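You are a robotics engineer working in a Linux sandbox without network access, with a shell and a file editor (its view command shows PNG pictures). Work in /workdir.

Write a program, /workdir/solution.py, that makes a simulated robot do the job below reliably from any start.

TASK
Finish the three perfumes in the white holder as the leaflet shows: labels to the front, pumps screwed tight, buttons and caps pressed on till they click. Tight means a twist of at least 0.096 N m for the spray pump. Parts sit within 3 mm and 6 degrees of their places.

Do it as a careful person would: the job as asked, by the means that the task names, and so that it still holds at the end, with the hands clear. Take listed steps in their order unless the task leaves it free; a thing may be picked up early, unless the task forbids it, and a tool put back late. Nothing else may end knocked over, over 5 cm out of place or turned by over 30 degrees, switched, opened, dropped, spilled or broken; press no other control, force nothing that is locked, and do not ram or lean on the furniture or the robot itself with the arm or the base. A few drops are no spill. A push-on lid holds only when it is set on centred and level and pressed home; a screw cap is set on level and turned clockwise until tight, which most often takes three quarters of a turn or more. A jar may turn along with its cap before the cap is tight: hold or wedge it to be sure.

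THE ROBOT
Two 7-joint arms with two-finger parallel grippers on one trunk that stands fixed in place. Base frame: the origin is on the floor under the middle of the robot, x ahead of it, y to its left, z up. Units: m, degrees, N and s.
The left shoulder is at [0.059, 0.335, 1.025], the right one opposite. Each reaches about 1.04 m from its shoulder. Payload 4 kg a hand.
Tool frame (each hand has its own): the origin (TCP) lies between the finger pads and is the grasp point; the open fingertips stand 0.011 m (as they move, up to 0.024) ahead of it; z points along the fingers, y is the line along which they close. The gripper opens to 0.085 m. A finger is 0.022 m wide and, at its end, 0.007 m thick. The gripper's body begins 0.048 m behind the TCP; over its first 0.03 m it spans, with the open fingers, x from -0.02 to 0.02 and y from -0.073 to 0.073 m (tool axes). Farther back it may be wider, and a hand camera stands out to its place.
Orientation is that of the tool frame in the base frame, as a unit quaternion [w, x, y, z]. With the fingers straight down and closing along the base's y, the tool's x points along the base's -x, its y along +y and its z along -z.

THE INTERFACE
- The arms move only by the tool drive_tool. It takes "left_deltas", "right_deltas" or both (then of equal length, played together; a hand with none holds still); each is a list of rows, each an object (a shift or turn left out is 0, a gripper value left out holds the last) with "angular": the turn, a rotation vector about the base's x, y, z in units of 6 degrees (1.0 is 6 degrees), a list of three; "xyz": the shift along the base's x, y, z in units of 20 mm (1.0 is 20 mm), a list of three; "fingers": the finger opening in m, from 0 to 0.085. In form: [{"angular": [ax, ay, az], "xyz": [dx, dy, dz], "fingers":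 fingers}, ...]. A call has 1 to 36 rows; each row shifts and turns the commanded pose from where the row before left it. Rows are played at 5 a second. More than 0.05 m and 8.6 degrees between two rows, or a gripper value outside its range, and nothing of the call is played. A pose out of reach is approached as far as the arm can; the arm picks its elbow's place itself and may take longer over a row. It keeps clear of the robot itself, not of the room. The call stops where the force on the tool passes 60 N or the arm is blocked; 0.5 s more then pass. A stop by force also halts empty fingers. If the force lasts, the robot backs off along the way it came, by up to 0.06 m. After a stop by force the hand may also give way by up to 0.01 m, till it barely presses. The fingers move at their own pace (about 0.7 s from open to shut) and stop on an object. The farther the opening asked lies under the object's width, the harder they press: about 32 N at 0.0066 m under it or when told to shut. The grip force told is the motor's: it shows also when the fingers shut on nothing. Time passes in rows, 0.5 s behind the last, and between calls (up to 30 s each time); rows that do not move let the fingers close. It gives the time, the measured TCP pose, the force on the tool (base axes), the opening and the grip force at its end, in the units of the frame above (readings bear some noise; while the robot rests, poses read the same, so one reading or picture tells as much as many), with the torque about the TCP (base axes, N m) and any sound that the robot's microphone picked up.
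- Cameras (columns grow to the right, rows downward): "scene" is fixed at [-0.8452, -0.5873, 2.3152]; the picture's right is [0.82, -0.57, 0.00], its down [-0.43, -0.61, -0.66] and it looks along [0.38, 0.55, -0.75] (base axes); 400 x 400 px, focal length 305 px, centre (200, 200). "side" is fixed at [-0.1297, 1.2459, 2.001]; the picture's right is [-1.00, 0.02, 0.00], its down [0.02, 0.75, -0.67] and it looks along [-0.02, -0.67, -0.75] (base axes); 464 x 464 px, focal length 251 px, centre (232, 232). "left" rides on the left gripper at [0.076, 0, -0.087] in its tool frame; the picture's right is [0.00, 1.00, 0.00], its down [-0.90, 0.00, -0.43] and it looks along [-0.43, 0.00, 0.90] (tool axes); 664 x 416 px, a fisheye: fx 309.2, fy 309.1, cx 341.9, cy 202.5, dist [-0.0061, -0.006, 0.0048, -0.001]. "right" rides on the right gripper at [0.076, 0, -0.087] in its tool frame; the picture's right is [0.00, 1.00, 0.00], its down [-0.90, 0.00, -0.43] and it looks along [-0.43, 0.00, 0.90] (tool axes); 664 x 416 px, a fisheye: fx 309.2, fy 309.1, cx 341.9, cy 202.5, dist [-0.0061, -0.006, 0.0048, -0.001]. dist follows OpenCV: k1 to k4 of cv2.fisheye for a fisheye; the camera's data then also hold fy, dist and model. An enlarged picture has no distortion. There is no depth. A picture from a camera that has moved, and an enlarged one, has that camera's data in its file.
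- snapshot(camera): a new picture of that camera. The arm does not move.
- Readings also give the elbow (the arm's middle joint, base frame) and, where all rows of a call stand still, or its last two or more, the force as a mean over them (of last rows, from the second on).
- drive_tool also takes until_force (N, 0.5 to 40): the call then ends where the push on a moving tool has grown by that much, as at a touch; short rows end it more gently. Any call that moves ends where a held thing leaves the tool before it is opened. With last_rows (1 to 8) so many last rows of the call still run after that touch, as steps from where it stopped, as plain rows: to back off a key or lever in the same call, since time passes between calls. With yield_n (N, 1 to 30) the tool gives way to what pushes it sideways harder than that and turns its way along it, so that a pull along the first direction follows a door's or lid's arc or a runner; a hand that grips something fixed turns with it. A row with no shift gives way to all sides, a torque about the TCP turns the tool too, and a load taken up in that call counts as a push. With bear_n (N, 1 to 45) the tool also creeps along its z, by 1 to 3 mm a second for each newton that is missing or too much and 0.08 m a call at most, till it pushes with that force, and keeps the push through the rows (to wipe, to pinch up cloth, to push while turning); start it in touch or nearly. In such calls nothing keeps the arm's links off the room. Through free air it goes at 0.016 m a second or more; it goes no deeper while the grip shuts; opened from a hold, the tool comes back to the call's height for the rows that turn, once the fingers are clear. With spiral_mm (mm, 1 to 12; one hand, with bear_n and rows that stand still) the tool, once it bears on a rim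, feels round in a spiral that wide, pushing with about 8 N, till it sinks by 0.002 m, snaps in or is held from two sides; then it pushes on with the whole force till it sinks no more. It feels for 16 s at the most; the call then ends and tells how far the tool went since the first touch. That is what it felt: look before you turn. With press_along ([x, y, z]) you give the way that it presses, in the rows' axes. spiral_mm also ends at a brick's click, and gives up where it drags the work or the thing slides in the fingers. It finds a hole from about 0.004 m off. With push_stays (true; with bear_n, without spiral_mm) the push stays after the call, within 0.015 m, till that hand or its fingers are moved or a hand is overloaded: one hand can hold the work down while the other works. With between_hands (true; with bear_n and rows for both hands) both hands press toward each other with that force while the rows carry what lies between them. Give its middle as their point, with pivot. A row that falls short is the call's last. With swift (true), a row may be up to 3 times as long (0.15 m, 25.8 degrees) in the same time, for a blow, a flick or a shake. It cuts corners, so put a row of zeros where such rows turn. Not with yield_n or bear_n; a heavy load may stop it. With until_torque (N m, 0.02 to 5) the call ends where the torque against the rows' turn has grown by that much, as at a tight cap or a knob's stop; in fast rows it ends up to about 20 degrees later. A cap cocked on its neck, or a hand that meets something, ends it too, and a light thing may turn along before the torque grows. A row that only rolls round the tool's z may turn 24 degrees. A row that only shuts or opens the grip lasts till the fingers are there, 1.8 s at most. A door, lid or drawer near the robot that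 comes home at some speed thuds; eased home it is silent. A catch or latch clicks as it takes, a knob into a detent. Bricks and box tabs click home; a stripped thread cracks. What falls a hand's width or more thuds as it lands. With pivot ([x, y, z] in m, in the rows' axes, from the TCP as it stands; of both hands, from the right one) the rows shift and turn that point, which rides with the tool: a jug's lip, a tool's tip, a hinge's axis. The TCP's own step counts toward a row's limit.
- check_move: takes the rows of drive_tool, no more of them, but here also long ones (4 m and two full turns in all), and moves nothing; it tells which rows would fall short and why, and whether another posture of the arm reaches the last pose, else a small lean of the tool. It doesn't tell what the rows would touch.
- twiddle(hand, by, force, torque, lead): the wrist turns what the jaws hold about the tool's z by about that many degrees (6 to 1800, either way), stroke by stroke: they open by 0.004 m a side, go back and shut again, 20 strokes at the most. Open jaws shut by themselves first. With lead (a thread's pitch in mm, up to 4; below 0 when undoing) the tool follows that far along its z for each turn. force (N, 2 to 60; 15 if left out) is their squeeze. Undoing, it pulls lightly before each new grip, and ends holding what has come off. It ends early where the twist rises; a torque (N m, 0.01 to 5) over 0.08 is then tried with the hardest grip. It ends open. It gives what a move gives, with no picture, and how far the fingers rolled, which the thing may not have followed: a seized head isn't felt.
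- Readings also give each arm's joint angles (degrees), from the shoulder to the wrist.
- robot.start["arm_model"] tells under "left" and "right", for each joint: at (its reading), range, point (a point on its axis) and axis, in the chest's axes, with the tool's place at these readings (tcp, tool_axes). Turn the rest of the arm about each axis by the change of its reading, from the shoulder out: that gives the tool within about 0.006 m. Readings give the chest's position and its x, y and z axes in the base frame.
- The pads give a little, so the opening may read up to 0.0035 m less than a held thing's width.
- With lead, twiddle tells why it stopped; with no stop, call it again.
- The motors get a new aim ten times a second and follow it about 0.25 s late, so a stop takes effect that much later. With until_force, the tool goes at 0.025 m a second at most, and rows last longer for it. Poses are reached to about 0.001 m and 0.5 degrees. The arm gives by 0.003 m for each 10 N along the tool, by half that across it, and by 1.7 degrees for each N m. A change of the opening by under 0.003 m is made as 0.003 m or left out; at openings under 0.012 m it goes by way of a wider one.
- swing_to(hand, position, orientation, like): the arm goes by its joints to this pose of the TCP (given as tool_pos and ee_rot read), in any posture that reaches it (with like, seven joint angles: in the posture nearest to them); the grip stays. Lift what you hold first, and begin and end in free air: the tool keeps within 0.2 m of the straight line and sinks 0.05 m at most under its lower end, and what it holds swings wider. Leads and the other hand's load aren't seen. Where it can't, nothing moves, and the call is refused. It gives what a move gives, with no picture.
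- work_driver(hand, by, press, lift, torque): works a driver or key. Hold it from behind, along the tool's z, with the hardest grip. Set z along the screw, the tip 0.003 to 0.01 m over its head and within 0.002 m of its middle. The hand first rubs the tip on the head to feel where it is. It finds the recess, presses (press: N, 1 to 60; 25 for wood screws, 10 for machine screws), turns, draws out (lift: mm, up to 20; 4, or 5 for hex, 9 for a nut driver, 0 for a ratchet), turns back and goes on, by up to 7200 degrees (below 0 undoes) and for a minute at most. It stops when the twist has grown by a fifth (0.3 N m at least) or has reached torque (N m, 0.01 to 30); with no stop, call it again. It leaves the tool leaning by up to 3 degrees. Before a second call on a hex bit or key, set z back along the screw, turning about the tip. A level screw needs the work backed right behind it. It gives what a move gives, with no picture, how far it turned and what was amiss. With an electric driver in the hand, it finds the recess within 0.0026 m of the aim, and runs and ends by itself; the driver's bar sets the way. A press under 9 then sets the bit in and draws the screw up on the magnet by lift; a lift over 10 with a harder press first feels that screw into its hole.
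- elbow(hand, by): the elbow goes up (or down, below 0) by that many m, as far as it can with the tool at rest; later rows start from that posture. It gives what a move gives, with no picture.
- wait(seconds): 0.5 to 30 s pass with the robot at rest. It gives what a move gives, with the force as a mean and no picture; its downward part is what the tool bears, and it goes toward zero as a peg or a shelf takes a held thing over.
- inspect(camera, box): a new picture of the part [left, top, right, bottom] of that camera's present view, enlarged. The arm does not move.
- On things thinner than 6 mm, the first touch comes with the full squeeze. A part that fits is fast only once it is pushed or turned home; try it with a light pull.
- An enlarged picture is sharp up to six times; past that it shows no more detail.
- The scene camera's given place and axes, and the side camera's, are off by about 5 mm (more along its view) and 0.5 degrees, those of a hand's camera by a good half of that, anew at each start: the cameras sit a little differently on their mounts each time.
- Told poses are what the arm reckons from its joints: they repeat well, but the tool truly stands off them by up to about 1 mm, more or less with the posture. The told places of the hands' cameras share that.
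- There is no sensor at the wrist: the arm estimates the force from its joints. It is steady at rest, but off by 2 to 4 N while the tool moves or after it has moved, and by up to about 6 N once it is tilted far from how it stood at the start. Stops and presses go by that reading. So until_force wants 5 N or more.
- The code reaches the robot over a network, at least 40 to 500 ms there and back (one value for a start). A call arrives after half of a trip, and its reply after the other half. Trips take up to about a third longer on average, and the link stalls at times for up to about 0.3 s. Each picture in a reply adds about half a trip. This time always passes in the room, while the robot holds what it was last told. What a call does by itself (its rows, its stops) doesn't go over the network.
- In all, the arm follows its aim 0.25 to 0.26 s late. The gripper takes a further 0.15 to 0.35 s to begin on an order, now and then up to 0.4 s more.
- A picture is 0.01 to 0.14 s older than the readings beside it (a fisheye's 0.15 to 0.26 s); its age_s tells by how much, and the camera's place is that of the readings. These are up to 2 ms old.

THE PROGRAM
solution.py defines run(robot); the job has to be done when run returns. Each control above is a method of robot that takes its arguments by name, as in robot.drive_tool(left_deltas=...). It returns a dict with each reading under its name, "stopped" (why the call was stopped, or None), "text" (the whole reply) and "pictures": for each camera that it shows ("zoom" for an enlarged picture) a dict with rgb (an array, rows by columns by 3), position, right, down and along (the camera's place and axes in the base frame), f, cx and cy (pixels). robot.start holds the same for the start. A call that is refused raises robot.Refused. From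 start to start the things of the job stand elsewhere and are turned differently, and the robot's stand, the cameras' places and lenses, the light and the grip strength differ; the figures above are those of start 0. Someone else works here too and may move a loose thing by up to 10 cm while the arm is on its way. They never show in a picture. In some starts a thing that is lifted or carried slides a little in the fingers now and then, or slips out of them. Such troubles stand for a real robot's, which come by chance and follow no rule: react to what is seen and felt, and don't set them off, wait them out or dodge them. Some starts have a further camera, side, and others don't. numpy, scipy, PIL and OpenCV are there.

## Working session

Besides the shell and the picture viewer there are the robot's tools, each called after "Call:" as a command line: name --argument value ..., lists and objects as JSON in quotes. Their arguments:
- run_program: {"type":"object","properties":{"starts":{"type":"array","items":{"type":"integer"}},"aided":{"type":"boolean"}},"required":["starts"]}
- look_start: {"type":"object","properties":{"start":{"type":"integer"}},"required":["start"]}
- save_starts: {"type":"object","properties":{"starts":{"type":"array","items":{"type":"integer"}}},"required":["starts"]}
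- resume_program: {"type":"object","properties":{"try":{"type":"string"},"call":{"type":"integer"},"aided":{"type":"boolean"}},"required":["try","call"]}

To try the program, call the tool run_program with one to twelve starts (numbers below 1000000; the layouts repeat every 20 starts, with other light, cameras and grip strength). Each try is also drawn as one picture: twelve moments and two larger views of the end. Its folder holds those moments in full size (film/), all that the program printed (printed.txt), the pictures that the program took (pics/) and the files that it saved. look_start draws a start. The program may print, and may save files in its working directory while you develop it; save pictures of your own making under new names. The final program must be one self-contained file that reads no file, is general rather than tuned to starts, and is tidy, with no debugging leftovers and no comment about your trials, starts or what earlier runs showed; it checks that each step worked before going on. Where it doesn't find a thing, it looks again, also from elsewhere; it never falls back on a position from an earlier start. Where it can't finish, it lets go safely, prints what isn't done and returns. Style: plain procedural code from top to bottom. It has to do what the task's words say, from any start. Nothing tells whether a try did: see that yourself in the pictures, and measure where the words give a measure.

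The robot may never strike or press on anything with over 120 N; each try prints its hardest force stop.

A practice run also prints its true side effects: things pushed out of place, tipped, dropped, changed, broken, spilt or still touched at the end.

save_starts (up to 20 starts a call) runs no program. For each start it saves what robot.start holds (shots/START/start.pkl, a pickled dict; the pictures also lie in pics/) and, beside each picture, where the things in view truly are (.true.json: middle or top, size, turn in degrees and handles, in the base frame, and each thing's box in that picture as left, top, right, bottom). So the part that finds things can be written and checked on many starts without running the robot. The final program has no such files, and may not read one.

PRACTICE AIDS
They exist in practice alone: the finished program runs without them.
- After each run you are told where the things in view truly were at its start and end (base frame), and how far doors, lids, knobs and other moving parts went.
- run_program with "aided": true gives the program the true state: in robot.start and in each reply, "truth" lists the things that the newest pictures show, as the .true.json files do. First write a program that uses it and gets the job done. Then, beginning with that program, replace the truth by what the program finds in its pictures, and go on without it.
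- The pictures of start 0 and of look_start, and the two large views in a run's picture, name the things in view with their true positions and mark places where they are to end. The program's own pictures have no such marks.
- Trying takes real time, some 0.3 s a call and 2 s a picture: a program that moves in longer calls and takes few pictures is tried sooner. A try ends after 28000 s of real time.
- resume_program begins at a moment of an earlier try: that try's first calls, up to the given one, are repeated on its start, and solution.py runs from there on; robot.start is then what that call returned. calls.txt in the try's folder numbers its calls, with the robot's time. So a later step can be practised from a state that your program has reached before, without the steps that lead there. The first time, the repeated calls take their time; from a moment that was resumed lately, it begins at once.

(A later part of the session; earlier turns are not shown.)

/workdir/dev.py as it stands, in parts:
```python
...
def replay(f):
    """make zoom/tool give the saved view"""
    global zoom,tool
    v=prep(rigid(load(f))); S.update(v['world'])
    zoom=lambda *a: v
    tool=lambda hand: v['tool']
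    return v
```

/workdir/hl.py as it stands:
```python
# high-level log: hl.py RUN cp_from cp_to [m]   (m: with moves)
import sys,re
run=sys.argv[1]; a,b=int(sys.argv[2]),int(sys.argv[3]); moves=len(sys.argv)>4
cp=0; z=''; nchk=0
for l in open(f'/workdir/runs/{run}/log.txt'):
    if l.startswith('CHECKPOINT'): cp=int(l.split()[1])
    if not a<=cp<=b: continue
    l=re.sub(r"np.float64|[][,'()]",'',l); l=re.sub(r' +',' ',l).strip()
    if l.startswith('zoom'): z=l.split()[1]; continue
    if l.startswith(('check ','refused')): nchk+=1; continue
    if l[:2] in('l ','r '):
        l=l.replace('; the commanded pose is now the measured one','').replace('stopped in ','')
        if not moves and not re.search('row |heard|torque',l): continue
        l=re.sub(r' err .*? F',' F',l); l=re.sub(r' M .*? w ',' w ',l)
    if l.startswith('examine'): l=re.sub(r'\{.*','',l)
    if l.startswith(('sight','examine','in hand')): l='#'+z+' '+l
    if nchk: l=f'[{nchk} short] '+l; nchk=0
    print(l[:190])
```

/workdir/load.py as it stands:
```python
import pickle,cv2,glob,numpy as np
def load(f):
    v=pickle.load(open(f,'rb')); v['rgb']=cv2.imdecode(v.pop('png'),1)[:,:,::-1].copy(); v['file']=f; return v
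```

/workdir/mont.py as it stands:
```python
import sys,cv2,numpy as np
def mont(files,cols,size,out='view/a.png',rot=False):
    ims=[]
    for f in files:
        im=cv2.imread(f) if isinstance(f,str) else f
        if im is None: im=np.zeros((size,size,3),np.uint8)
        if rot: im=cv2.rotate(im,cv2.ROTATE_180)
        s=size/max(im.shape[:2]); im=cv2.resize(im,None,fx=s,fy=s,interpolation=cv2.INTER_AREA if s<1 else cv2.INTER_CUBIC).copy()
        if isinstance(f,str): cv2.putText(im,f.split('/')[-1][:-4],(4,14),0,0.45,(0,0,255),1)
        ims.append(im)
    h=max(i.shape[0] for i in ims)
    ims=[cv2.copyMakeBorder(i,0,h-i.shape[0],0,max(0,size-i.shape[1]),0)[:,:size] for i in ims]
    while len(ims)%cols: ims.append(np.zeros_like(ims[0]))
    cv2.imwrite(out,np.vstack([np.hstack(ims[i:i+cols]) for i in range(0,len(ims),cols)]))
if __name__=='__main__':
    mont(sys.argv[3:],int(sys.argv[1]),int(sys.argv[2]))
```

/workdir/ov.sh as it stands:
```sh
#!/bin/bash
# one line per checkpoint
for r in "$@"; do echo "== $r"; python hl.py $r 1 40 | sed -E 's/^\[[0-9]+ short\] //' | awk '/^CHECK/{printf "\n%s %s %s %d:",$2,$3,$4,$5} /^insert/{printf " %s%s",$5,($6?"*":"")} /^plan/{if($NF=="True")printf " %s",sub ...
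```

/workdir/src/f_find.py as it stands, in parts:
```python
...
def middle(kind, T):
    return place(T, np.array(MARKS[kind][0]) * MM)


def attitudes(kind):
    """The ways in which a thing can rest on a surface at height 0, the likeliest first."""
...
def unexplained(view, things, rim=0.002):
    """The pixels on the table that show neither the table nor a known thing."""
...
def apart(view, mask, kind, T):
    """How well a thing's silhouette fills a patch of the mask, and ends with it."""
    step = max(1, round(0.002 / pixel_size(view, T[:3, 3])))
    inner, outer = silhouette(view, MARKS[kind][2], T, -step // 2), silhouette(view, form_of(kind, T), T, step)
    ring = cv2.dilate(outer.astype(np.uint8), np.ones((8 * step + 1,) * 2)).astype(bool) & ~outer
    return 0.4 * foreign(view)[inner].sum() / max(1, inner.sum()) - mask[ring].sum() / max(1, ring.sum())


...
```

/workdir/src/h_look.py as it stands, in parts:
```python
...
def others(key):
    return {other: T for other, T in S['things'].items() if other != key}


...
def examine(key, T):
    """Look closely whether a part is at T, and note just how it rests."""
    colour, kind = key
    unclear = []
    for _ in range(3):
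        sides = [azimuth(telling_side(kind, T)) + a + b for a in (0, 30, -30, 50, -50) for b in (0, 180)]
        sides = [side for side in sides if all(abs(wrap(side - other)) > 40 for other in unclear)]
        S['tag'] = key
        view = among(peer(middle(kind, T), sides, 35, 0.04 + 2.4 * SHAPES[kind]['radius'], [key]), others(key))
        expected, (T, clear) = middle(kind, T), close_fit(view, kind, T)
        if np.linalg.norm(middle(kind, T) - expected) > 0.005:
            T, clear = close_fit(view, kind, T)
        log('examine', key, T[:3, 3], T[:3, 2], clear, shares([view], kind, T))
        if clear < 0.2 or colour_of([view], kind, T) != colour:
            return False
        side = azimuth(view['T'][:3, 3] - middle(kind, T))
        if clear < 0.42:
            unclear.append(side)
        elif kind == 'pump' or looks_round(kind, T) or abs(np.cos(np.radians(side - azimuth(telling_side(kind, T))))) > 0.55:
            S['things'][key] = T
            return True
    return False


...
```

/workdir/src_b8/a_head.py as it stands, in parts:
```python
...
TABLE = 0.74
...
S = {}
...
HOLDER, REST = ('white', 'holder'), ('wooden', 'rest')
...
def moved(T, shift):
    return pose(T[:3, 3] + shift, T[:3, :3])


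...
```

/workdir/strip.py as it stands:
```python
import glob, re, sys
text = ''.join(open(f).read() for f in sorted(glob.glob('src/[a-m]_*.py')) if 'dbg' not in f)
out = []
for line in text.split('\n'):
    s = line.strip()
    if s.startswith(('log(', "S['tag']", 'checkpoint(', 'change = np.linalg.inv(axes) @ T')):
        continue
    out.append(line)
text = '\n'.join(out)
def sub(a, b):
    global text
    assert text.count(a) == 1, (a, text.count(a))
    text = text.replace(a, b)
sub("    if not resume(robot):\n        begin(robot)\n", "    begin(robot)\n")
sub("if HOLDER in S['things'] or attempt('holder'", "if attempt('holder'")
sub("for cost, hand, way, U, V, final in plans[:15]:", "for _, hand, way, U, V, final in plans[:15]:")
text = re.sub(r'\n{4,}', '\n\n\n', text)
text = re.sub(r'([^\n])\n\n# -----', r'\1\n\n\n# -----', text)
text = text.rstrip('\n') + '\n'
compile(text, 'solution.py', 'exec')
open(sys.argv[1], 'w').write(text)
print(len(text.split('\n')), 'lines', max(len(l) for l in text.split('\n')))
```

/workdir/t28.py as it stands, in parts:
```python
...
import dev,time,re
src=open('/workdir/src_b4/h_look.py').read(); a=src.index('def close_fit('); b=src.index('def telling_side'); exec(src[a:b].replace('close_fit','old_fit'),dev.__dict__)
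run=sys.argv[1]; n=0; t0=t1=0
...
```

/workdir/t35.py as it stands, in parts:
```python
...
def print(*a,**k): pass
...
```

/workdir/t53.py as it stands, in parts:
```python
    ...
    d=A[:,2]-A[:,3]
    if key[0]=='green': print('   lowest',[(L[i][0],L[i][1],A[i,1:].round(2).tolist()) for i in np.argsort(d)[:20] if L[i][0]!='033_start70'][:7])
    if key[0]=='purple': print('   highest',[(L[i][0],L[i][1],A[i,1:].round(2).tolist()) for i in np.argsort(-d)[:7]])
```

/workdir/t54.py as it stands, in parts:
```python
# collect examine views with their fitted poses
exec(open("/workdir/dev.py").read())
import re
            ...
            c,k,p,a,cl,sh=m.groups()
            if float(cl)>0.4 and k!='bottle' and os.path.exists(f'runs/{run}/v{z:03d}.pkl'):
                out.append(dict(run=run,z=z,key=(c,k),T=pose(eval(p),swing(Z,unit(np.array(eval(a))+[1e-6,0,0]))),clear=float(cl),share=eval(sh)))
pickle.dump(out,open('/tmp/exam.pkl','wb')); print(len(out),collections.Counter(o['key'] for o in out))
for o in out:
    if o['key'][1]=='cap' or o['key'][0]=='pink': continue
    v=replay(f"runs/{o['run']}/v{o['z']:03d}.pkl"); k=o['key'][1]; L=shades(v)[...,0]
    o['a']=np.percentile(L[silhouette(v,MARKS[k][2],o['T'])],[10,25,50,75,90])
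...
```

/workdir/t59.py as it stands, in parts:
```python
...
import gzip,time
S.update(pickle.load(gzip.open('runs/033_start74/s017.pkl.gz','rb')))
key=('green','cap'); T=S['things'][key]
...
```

Call:
run_program --starts '[3001,3006,3012,3017]' --aided true

```text
start 3001: the program ran to its end; ended at 1769 s after 996 calls; force stops 0; side effects: none; picture: runs/034_start3001/film.png
truly, at the start (base frame, m): square bottle middle [0.594, 0.376, 0.78], turned 89.0 degrees; square bottle middle [0.656, 0.229, 0.78], turned -69.0 degrees; square bottle middle [0.665, 0.315, 0.78], turned 93.0 degrees; spray pump middle [0.586, -0.343, 0.787], turned -104.0 degrees; spray button middle [0.636, -0.116, 0.746], turned -5.0 degrees; tall overcap middle [0.754, -0.147, 0.756], turned -142.0 degrees; spray pump middle [0.636, -0.166, 0.758], turned -43.0 degrees; spray button middle [0.57, -0.09, 0.746], turned 136.0 degrees; tall overcap middle [0.515, -0.326, 0.756], turned 110.0 degrees; spray pump middle [0.599, -0.287, 0.787], turned -104.0 degrees; spray button middle [0.577, 0.127, 0.748], turned -68.0 degrees; tall overcap middle [0.768, 0.1, 0.756], turned -11.0 degrees; pump rest middle [0.599, -0.287, 0.77], turned -104.0 degrees; pressure gauge middle [0.605, 0.515, 0.766], turned -90.0 degrees
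truly, at the end (base frame, m): square bottle middle [0.685, 0.11, 0.788], turned -90.0 degrees; square bottle middle [0.686, 0.03, 0.788], turned -90.0 degrees; square bottle middle [0.685, -0.05, 0.788], turned -90.0 degrees; spray pump middle [0.685, 0.11, 0.802], turned -29.0 degrees; spray button middle [0.685, 0.11, 0.845], turned 150.0 degrees; tall overcap middle [0.685, 0.11, 0.84], turned -172.0 degrees; spray pump middle [0.686, 0.03, 0.802], turned -169.0 degrees; spray button middle [0.686, 0.03, 0.845], turned 148.0 degrees; tall overcap middle [0.686, 0.03, 0.84], turned 164.0 degrees; spray pump middle [0.685, -0.05, 0.802], turned -74.0 degrees; spray button middle [0.685, -0.05, 0.845], turned -83.0 degrees; tall overcap middle [0.685, -0.05, 0.84], turned 150.0 degrees; pressure gauge middle [0.605, 0.515, 0.766], turned -90.0 degrees; gauge rest middle [0.605, 0.515, 0.748], turned -90.0 degrees; inlet frame middle [0.565, 0.65, 0.746], turned -90.0 degrees; inlet frame middle [0.655, 0.65, 0.746], turned -90.0 degrees
green bottle: dropped for practice
pink pump: dropped for practice
green button: a move was stopped: stopped in row 12 (right hand): the held thing left the tool; the commanded pose is now the measured one
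green button: it is no longer there

start 3006: the program ran to its end; ended at 1384 s after 725 calls; force stops 0; side effects: none; picture: runs/034_start3006/film.png
truly, at the start (base frame, m): square bottle middle [0.748, 0.226, 0.78], turned 44.0 degrees; square bottle middle [0.597, 0.259, 0.78], turned -19.0 degrees; square bottle middle [0.577, 0.059, 0.78], turned -162.0 degrees; spray pump middle [0.555, -0.402, 0.787], turned -95.0 degrees; spray button middle [0.516, -0.034, 0.748], turned -104.0 degrees; tall overcap middle [0.649, -0.321, 0.756], turned -5.0 degrees; spray pump middle [0.589, -0.185, 0.757], turned -137.0 degrees; spray button middle [0.541, -0.071, 0.748], turned -92.0 degrees; tall overcap middle [0.726, -0.347, 0.756], turned -18.0 degrees; spray pump middle [0.56, -0.345, 0.787], turned -95.0 degrees; spray button middle [0.674, 0.204, 0.746], turned -78.0 degrees; tall overcap middle [0.691, -0.218, 0.756], turned -139.0 degrees; pump rest middle [0.56, -0.345, 0.77], turned -95.0 degrees
truly, at the end (base frame, m): square bottle middle [0.685, 0.06, 0.788], turned -90.0 degrees; square bottle middle [0.686, -0.019, 0.788], turned -90.0 degrees; square bottle middle [0.685, -0.1, 0.788], turned -89.0 degrees; spray pump middle [0.685, 0.06, 0.802], turned 17.0 degrees; spray button middle [0.685, 0.06, 0.845], turned -88.0 degrees; tall overcap middle [0.685, 0.06, 0.84], turned -177.0 degrees; spray pump middle [0.686, -0.019, 0.802], turned -166.0 degrees; spray button middle [0.686, -0.019, 0.845], turned -80.0 degrees; tall overcap middle [0.686, -0.019, 0.84], turned 179.0 degrees; spray pump middle [0.685, -0.1, 0.802], turned -73.0 degrees; spray button middle [0.685, -0.1, 0.845], turned -179.0 degrees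; tall overcap middle [0.685, -0.1, 0.84], turned -166.0 degrees; pressure gauge middle [0.605, 0.465, 0.766], turned -90.0 degrees; inlet frame middle [0.565, 0.6, 0.746], turned -90.0 degrees; gauge rest middle [0.605, 0.465, 0.748], turned -90.0 degrees; pump rest middle [0.56, -0.345, 0.77], turned -95.0 degrees
green bottle: dropped for practice
pink pump: dropped for practice

start 3012: the program ran to its end; ended at 2412 s after 1213 calls; force stops 0; side effects: pf button2 on the floor; picture: runs/034_start3012/film.png
truly, at the start (base frame, m): square bottle middle [0.671, 0.406, 0.78], turned -78.0 degrees; square bottle middle [0.748, 0.176, 0.78], turned -113.0 degrees; square bottle middle [0.582, 0.532, 0.78], turned -104.0 degrees; spray pump middle [0.619, -0.285, 0.757], turned -63.0 degrees; spray button middle [0.544, 0.117, 0.746], turned 13.0 degrees; tall overcap middle [0.511, -0.109, 0.756], turned 54.0 degrees; spray pump middle [0.582, -0.083, 0.787], turned -87.0 degrees; spray button middle [0.573, 0.066, 0.746], turned -171.0 degrees; tall overcap middle [0.51, -0.224, 0.756], turned -104.0 degrees; spray pump middle [0.586, -0.141, 0.787], turned -87.0 degrees; spray button middle [0.589, 0.254, 0.746], turned 86.0 degrees; tall overcap middle [0.701, -0.16, 0.756], turned -24.0 degrees; pump rest middle [0.586, -0.141, 0.77], turned -87.0 degrees
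truly, at the end (base frame, m): square bottle middle [0.685, 0.21, 0.788], turned -89.0 degrees; square bottle middle [0.685, 0.13, 0.788], turned -89.0 degrees; square bottle middle [0.685, 0.05, 0.788], turned -88.0 degrees; spray pump middle [0.685, 0.21, 0.802], turned -29.0 degrees; spray button middle [0.685, 0.21, 0.845], turned 155.0 degrees; tall overcap middle [0.685, 0.21, 0.84], turned 165.0 degrees; spray pump middle [0.685, 0.13, 0.802], turned -59.0 degrees; spray button middle [0.685, 0.13, 0.845], turned 138.0 degrees; tall overcap middle [0.685, 0.13, 0.84], turned -151.0 degrees; spray pump middle [0.685, 0.05, 0.802], turned -73.0 degrees; spray button middle [0.631, 0.104, 0.006], turned 74.0 degrees; tall overcap middle [0.701, -0.16, 0.756], turned -24.0 degrees; pressure gauge middle [0.605, 0.615, 0.766], turned -90.0 degrees; gauge rest middle [0.605, 0.615, 0.748], turned -90.0 degrees; inlet frame middle [0.565, 0.75, 0.746], turned -90.0 degrees; inlet frame middle [0.655, 0.75, 0.746], turned -90.0 degrees
green bottle: dropped for practice
pink pump: dropped for practice
purple button: it is nowhere to be seen
purple button: it is nowhere to be seen
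not done: the button of the purple perfume
not done: the cap of the purple perfume

start 3017: the program ran to its end; ended at 1846 s after 907 calls; force stops 0; side effects: none; picture: runs/034_start3017/film.png
truly, at the start (base frame, m): square bottle middle [0.589, 0.257, 0.78], turned 8.0 degrees; square bottle middle [0.76, 0.285, 0.78], turned 136.0 degrees; square bottle middle [0.547, 0.428, 0.78], turned -108.0 degrees; spray pump middle [0.688, -0.26, 0.787], turned -66.0 degrees; spray button middle [0.572, 0.208, 0.746], turned 14.0 degrees; tall overcap middle [0.811, -0.172, 0.756], turned -124.0 degrees; spray pump middle [0.542, -0.035, 0.758], turned 123.0 degrees; spray button middle [0.545, 0.135, 0.746], turned 63.0 degrees; tall overcap middle [0.518, -0.194, 0.756], turned 85.0 degrees; spray pump middle [0.665, -0.207, 0.787], turned -66.0 degrees; spray button middle [0.614, 0.198, 0.746], turned 108.0 degrees; tall overcap middle [0.641, -0.072, 0.756], turned 172.0 degrees; pump rest middle [0.665, -0.207, 0.77], turned -66.0 degrees
truly, at the end (base frame, m): square bottle middle [0.684, 0.21, 0.788], turned -90.0 degrees; square bottle middle [0.685, 0.13, 0.788], turned -89.0 degrees; square bottle middle [0.685, 0.05, 0.788], turned -89.0 degrees; spray pump middle [0.684, 0.21, 0.802], turned 151.0 degrees; spray button middle [0.684, 0.21, 0.845], turned 163.0 degrees; tall overcap middle [0.684, 0.21, 0.84], turned -169.0 degrees; spray pump middle [0.685, 0.13, 0.802], turned 167.0 degrees; spray button middle [0.685, 0.13, 0.845], turned 160.0 degrees; tall overcap middle [0.685, 0.13, 0.84], turned -141.0 degrees; spray pump middle [0.685, 0.05, 0.802], turned -45.0 degrees; spray button middle [0.685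, 0.05, 0.845], turned 149.0 degrees; tall overcap middle [0.685, 0.05, 0.84], turned -137.0 degrees; pressure gauge middle [0.605, 0.615, 0.766], turned -90.0 degrees; gauge rest middle [0.605, 0.615, 0.748], turned -90.0 degrees; inlet frame middle [0.565, 0.75, 0.746], turned -90.0 degrees; inlet frame middle [0.655, 0.75, 0.746], turned -90.0 degrees
green bottle: dropped for practice
pink pump: dropped for practice
```

```bash
cd /workdir && ./ov.sh 034_start3001 034_start3006 034_start3012 034_start3017; grep -n "DROP" runs/034_start3012/log.txt | cut -c1-150
```

```text
== 034_start3001

1 purple bottle 50: lT 1.7
2 green bottle 129: lT T:   dropped for practice
3 pink bottle 171: lT 1.6
4 green bottle 325: rF
5 green bottle 377: lT 1.2
6 purple pump 434: rT 2.8
7 green pump 569: rT 3.3
8 pink pump 715: rT T:   dropped for practice
9 pink pump 761: lT 2.8
10 purple button 962: lT 0.1*
11 green button 1020: rT T:   a move was stopped: stopped in row 12 right hand: the held thing left the tool; the commanded pose is now the measured one
12 pink button 1074: rF
13 green button 1206: rT T:   it is no longer there
14 pink button 1227: lT -1.0*
15 green button 1342: lT -1.1*
16 purple cap 1412: lF
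17 green cap 1478: lF lF
18 pink cap 1570: rT 1.0*
19 purple cap 1634: lT 1.0*
20 green cap 1700: lT 1.5*
== 034_start3006

1 purple bottle 50: rT 1.0
2 green bottle 116: lT T:   dropped for practice
3 pink bottle 159: lT 1.4
4 green bottle 315: rT 2.2
5 purple pump 371: rT 2.7
6 green pump 511: rT 2.5
7 pink pump 654: rT T:   dropped for practice
8 pink pump 697: lT 3.9
9 purple button 944: lT 0.5*
10 green button 1002: lT 3.9 -0.2*
11 pink button 1087: lT 0.0*
12 purple cap 1143: rT -0.6*
13 green cap 1201: rT 0.0*
14 pink cap 1290: rT 0.3*
== 034_start3012

1 purple bottle 55: lT 2.5
2 green bottle 137: lT T:   dropped for practice
3 pink bottle 184: lT 2.2
4 green bottle 356: lF
5 green bottle 416: lF
6 green bottle 465: lT 2.2
7 purple pump 532: lT 2.3
8 green pump 684: lT 2.8
9 pink pump 821: rT T:   dropped for practice
10 pink pump 881: lT 3.1
11 purple button 1133: T:   it is nowhere to be seen
12 green button 1554: T:   it is nowhere to be seen lT -1.3*
13 pink button 2059: lT -1.1*
14 purple button 2128:
15 purple button 2128:
16 purple button 2128:
17 purple button 2128:
18 purple button 2128:
19 purple button 2128:
20 purple button 2128:
21 green cap 2128: rF rF
22 pink cap 2254: lT 0.7*
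23 green cap 2320: rT -1.7*
== 034_start3017

1 purple bottle 52: lT 0.9
2 green bottle 132: lT T:   dropped for practice
3 pink bottle 173: lT 1.6
4 green bottle 326: lT 1.9
5 purple pump 398: rT 1.7
6 green pump 569: rT 1.6
7 pink pump 726: lT T:   dropped for practice
8 pink pump 770: lF
9 pink pump 934: lT 2.7
10 purple button 1089: lF
11 green button 1148: lT -0.7*
12 pink button 1222: lT -1.2*
13 purple button 1284: lT -0.6*
14 purple cap 1348: lF
15 green cap 1425: rF lF
16 pink cap 1546: rF
17 purple cap 1617: rT -1.5*
18 green cap 1683: lT 2.2*
19 pink cap 1755: rT -0.1*
102:DROP ('green', 'bottle') [0.595, 0.1691, 0.7779] holder [0.6849, 0.1297, 0.7647]
456:DROP ('pink', 'pump') [0.6281, 0.2345, 0.8078] holder [0.6847, 0.1296, 0.7647]
980:DROP flip ('green', 'button') False
1104:DROP flip ('green', 'cap') True
```

```bash
cd /workdir && grep -h "DROP flip" runs/034_*/log.txt; grep -n "purple', 'button" runs/034_start3012/log.txt | sed -E 's/np.float64//g' | cut -c1-210 | head -24; python hl.py 034_start3012 9 11 | head -60 | cut -c1-170
```

```text
DROP flip ('purple', 'button') False
DROP flip ('green', 'button') False
DROP flip ('green', 'cap') True
DROP flip ('purple', 'button') False
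DROP flip ('green', 'button') False
DROP flip ('green', 'cap') False
DROP flip ('green', 'button') False
DROP flip ('green', 'cap') True
DROP flip ('purple', 'button') False
DROP flip ('green', 'button') False
DROP flip ('green', 'cap') True
564:CHECKPOINT 11 ('purple', 'button') 1133.1 cpu 121
569:  zoom 91 left ('purple', 'button')
570:examine ('purple', 'button') [0.5963, 0.25, 0.756] [0.0, -0.0, -1.0] 0.0068 {'pink': (0.0), 'green': (0.0), 'purple': (0.0)}
595:  zoom 98 left ('purple', 'button')
596:examine ('purple', 'button') [0.5963, 0.8671, 0.7465] [0.949, 0.3151, 0.0] 0.1644 {'pink': (0.0), 'green': (0.03673928772409358), 'purple': (0.0)}
601:  zoom 99 left ('purple', 'button')
602:examine ('purple', 'button') [0.5087, -0.1215, 0.7465] [-0.6088, 0.7934, 0.0] 0.0 {'pink': (0.0), 'green': (0.0), 'purple': (0.0)}
607:  zoom 100 left ('purple', 'button')
608:examine ('purple', 'button') [0.5959, 0.8674, 0.7465] [0.9484, 0.317, 0.0] 0.1621 {'pink': (0.0), 'green': (0.03717323527060516), 'purple': (0.0)}
613:  zoom 101 left ('purple', 'button')
614:examine ('purple', 'button') [0.6288, 0.585, 0.7465] [-0.0012, 1.0, 0.0] 0.4175 {'pink': (0.0), 'green': (0.7916953655416707), 'purple': (0.5312407753616059)}
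619:  zoom 102 left ('purple', 'button')
620:examine ('purple', 'button') [0.5553, 0.8727, 0.7465] [1.0, -0.0089, 0.0] 0.3279 {'pink': (0.0), 'green': (0.48337082262210795), 'purple': (0.6434768637532133)}
646:  zoom 109 left ('purple', 'button')
647:examine ('purple', 'button') [0.5559, 0.873, 0.7465] [1.0, -0.0045, 0.0] 0.3777 {'pink': (0.0), 'green': (0.13402517111945242), 'purple': (0.9159490689629793)}
652:  zoom 110 left ('purple', 'button')
653:examine ('purple', 'button') [0.5635, 0.8652, 0.7465] [0.0098, 1.0, 0.0] 0.3307 {'pink': (0.0), 'green': (0.4780903832957553), 'purple': (0.6890500931281247)}
658:  zoom 111 left ('purple', 'button')
659:examine ('purple', 'button') [0.615, 0.8735, 0.7465] [-1.0, 0.0014, 0.0] 0.3723 {'pink': (0.0), 'green': (0.8017867958812841), 'purple': (0.6672471229557844)}
664:  zoom 112 left ('purple', 'button')
665:examine ('purple', 'button') [0.5942, 0.6449, 0.7465] [0.0044, -1.0, 0.0] 0.4161 {'pink': (0.0), 'green': (0.6586268012637744), 'purple': (0.3983971642136087)}
671:  zoom 113 left ('purple', 'button')
672:examine ('purple', 'button') [0.6249, 0.6434, 0.7465] [0.9999, -0.0151, 0.0] 0.3622 {'pink': (0.0), 'green': (0.19641188562885442), 'purple': (0.2392076247430387)}
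697:  zoom 120 left ('purple', 'button')
CHECKPOINT 9 pink pump 821.3 cpu 102
#69 examine pink pump 0.6308 -0.2884 0.7548 0.9313 -0.2644 -0.2504 0.6266 
plan pink pump 2.1989 right True 0.0222 0.033 -16.0 -15.0 -0.0 0.0 90.0 0.0 -18.0 0.0 16.0 True
#70 sight pink pump 0.6309 -0.2885 0.7547 0.1 -0.0 -0.1 0.61 129
#71 sight pink pump 0.6301 -0.2883 0.7545 -0.8 0.1 -0.1 0.6374 140
DROP pink pump 0.6281 0.2345 0.8078 holder 0.6847 0.1296 0.7647
TROUBLE pink pump dropped for practice
CHECKPOINT 10 pink pump 881.4 cpu 105
probe pink pump 0.6281 0.2345 0.74 None 0
#81 examine pink pump 0.5328 0.2068 0.7548 -0.712 -0.6561 -0.2504 0.6131 
#82 examine pink pump 0.5328 0.2066 0.7548 -0.7096 -0.6586 -0.2504 0.6228 
plan pink pump 2.3796 left True 0.0222 0.033 -137.0 -15.0 0.0 -15.0 90.0 0.0 -18.0 0.0 16.0 True
#83 sight pink pump 0.5331 0.2063 0.7547 0.3 -0.3 -0.1 0.6812 159
#84 sight pink pump 0.5334 0.2062 0.7545 0.2 -0.2 -0.2 0.6565 147
#85 in hand pink pump -0.0 0.1 0.8 -0.6 0.8 -0.7 0.67 first 0.65 107 14 27 46 89 109 103 74 58 30 25 -1
#86 sight pink bottle 0.6847 0.2094 0.7477 -0.8 0.2 -0.0 0.5783 67
miss 0.2 -0.2 68.3
insert pump 0.6 0.4 3.1
#87 sight pink pump 0.6848 0.2102 0.8182 0.2 0.8 -1.0 0.7584 161
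#88 sight pink pump 0.6839 0.2104 0.8186 -0.9 0.2 -0.6 0.7832 178
#89 sight pink pump 0.6834 0.2106 0.8186 -0.6 0.2 -0.0 0.7881 168
l 1128.8 0.684 0.2096 0.843 -19.0 -0.4 0.2 F -1.6 -0.6 -1.4 w 0.0329 J 10 55 0 56 0 69 7 ; the twist at the wrist rose to the torque asked for {fingers rolled: 711.0 stro
#90 sight pink pump 0.6843 0.2099 0.8148 -0.3 0.6 -1.0 0.7869 179
CHECKPOINT 11 purple button 1133.1 cpu 121
#91 examine purple button 0.5963 0.25 0.756 0.0 -0.0 -1.0 0.0068 
#98 examine purple button 0.5963 0.8671 0.7465 0.949 0.3151 0.0 0.1644 
#99 examine purple button 0.5087 -0.1215 0.7465 -0.6088 0.7934 0.0 0.0 
#100 examine purple button 0.5959 0.8674 0.7465 0.9484 0.317 0.0 0.1621 
#101 examine purple button 0.6288 0.585 0.7465 -0.0012 1.0 0.0 0.4175 
#102 examine purple button 0.5553 0.8727 0.7465 1.0 -0.0089 0.0 0.3279 
#109 examine purple button 0.5559 0.873 0.7465 1.0 -0.0045 0.0 0.3777 
#110 examine purple button 0.5635 0.8652 0.7465 0.0098 1.0 0.0 0.3307 
#111 examine purple button 0.615 0.8735 0.7465 -1.0 0.0014 0.0 0.3723 
#112 examine purple button 0.5942 0.6449 0.7465 0.0044 -1.0 0.0 0.4161 
#113 examine purple button 0.6249 0.6434 0.7465 0.9999 -0.0151 0.0 0.3622 
#120 examine purple button 0.6296 0.585 0.7465 -0.0647 0.9979 0.0 0.4963 
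#121 examine purple button 0.5798 0.5889 0.7465 0.9999 0.0123 0.0 0.467 
#122 examine purple button 0.6034 0.6443 0.7465 0.7445 -0.6677 -0.0 0.3788 
#123 examine purple button 0.8119 0.2376 0.7465 0.9796 0.2007 0.0 0.2322 
probe purple button 0.6846 0.0496 0.74 None 0
probe purple button 0.6847 0.1296 0.74 0.6705 0.064 0.8109 0.98 0.03 -0.21 0.2833
probe purple button 0.6849 0.2096 0.74 None 0
TROUBLE purple button it is nowhere to be seen
```

```bash
cd /workdir && python t54.py >/dev/null && cat > t63.py <<'EOF'
exec(open("/workdir/dev.py").read())
out=pickle.load(open('/tmp/exam.pkl','rb')); R=[]
for o in out:
    c,k=o['key']
    if k!='button' and o['clear']>0.5: continue
    v=replay(f"runs/{o['run']}/v{o['z']:03d}.pkl"); T=o['T']; th=others(o['key'])
    a=apart(v,unexplained(v,th),k,T); p=middle(k,T); false=p[1]-S['things'][HOLDER][1,3]>0.42
    R.append((false,a,k,o['run'],o['z'],o['clear'],p.round(2).tolist()))
for f in (False,True):
    L=sorted(r[1:] for r in R if r[0]==f); print(f,len(L),np.percentile([r[0] for r in L],[0,2,10,50,90,100]).round(2))
    for r in (L[-8:] if f else L[:10]): print('   %.2f'%r[0],*r[1:])
EOF
time python t63.py
```

```text
False 304 [-0.09  0.23  0.26  0.34  0.4   0.4 ]
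   -0.09 button 031_start1003 200 0.4315 [0.84, 0.25, 0.75]
   -0.07 button 031_start1012 104 0.4349 [0.82, 0.24, 0.75]
   0.07 button 030_start59 72 0.5463 [0.56, -0.06, 0.75]
   0.23 button 033_start71 77 0.5802 [0.62, 0.36, 0.75]
   0.23 button 025_start31 68 0.5209 [0.57, 0.27, 0.75]
   0.23 button 027_start55 82 0.6856 [0.51, 0.12, 0.75]
   0.23 button 031_start1000 123 0.6614 [0.57, 0.17, 0.75]
   0.24 button 026_start35 67 0.6739 [0.51, 0.12, 0.75]
   0.24 button 033_start75 72 0.6179 [0.51, 0.12, 0.75]
   0.24 button 031_start1000 138 0.6763 [0.56, 0.15, 0.75]
True 36 [-0.23 -0.23 -0.21 -0.12  0.09  0.12]
   0.04 button 026_start33 68 0.4047 [0.61, 0.82, 0.75]
   0.06 button 031_start1003 171 0.4087 [0.61, 0.87, 0.75]
   0.07 button 031_start1012 100 0.4258 [0.61, 0.87, 0.75]
   0.07 button 031_start1012 139 0.4288 [0.61, 0.87, 0.75]
   0.10 button 034_start3012 141 0.4013 [0.56, 0.87, 0.75]
   0.10 button 031_start1003 223 0.4402 [0.56, 0.87, 0.75]
   0.11 button 031_start1003 174 0.4167 [0.56, 0.87, 0.75]
   0.12 button 031_start1003 173 0.4114 [0.56, 0.87, 0.75]
real	0m27.295s
user	0m24.800s
sys	0m2.408s
```

```bash
cd /workdir && python - <<'EOF'
from ed import *
sub('h_look.py', "        if clear < 0.42:\n            unclear.append(side)", 
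 "        if clear < 0.42 or (kind == 'button' and clear + apart(view, unexplained(view, others(key)), kind, T) < 0.58):\n            unclear.append(side)")
s=open('src/a_head.py').read()
if not s.startswith('"""'):
    open('src/a_head.py','w').write('''"""Finish the three perfumes in the white holder: bottles, pumps, buttons and caps, in the leaflet's order.

The hands' cameras find each part by fitting its known shape to the edges in their pictures. A grasp is chosen that
suits both where the part lies and where it goes. Each step is checked by sight, force, torque or sound, and a part
that has been moved or has slipped is looked for again.
"""
'''+s)
EOF
sed -n '/^def examine/,/^def tumbles/p' src/h_look.py; sed -n '/^def colour_of/,/^def apart/p' src/f_find.py
cat > t64.py <<'EOF'
# replay whole examine() on saved single views
exec(open("/workdir/dev.py").read())
log=lambda *a:None
for run,z in (('033_start74',110),('033_start70',39),('033_start70',183),('033_start77',89),('030_start59',72),('034_start3012',120),('033_start74',126)):
    v=replay(f'runs/{run}/v{z:03d}.pkl'); key=v['tag']
    if z==120: key=('green','button')
    n=[0]
    def peer(*a): n[0]+=1; return v
    T=S['things'].get(v['tag'],moved(attitudes(key[1])[0],[*v['centre'][:2],TABLE]))
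    r=examine(key,T); print(run,z,key,r,n,S['things'][key][:3,2].round(2) if r else '')
EOF
python t64.py; python strip.py solution.py; cp solution.py final_v1.py
```

```text
def examine(key, T):
    """Look closely whether a part is at T, and note just how it rests."""
    colour, kind = key
    unclear = []
    for _ in range(3):
        sides = [azimuth(telling_side(kind, T)) + a + b for a in (0, 30, -30, 50, -50) for b in (0, 180)]
        sides = [side for side in sides if all(abs(wrap(side - other)) > 40 for other in unclear)]
        S['tag'] = key
        view = among(peer(middle(kind, T), sides, 35, 0.04 + 2.4 * SHAPES[kind]['radius'], [key]), others(key))
        expected, (T, clear) = middle(kind, T), close_fit(view, kind, T)
        if np.linalg.norm(middle(kind, T) - expected) > 0.005:
            T, clear = close_fit(view, kind, T)
        log('examine', key, T[:3, 3], T[:3, 2], clear, shares([view], kind, T))
        if clear < 0.2 or colour_of([view], kind, T) != colour:
            return False
        side = azimuth(view['T'][:3, 3] - middle(kind, T))
        if clear < 0.42 or (kind == 'button' and clear + apart(view, unexplained(view, others(key)), kind, T) < 0.58):
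            unclear.append(side)
        elif kind == 'pump' or looks_round(kind, T) or abs(np.cos(np.radians(side - azimuth(telling_side(kind, T))))) > 0.55:
            S['things'][key] = T
            return True
    return False


def tumbles(kind):
def colour_of(views, kind, T):
    """The colour of a thing, or None. Gold glares, so a little of it counts for much; silver mirrors dark things, but only in part."""
    share = shares(views, kind, T)
    if PAINTS[kind] is METALS and max(share.values()) > 0:
        dark = np.median(np.hstack([shades(view)[silhouette(view, MARKS[kind][2], T), 0] for view in views])) < -0.68
        share = {'pink': 3 * share['pink'], 'green': share['green'] * (not dark), 'purple': share['purple'] * (1 if dark else 0.55)}
    return max(share, key=share.get) if max(share.values()) > 0.15 else None


def apart(view, mask, kind, T):
033_start74 110 ('green', 'cap') True [1] [-0. -1.  0.]
033_start70 39 ('green', 'pump') True [1] [-0.92 -0.3  -0.25]
033_start70 183 ('green', 'cap') True [1] [-1.    0.07  0.  ]
033_start77 89 ('purple', 'button') True [1] [-0.35 -0.93  0.11]
030_start59 72 ('green', 'button') True [1] [ 0.61 -0.79  0.  ]
034_start3012 120 ('green', 'button') False [3] 
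033_start74 126 ('green', 'cap') True [1] [ 0.  0. -1.]
1834 lines 149
```

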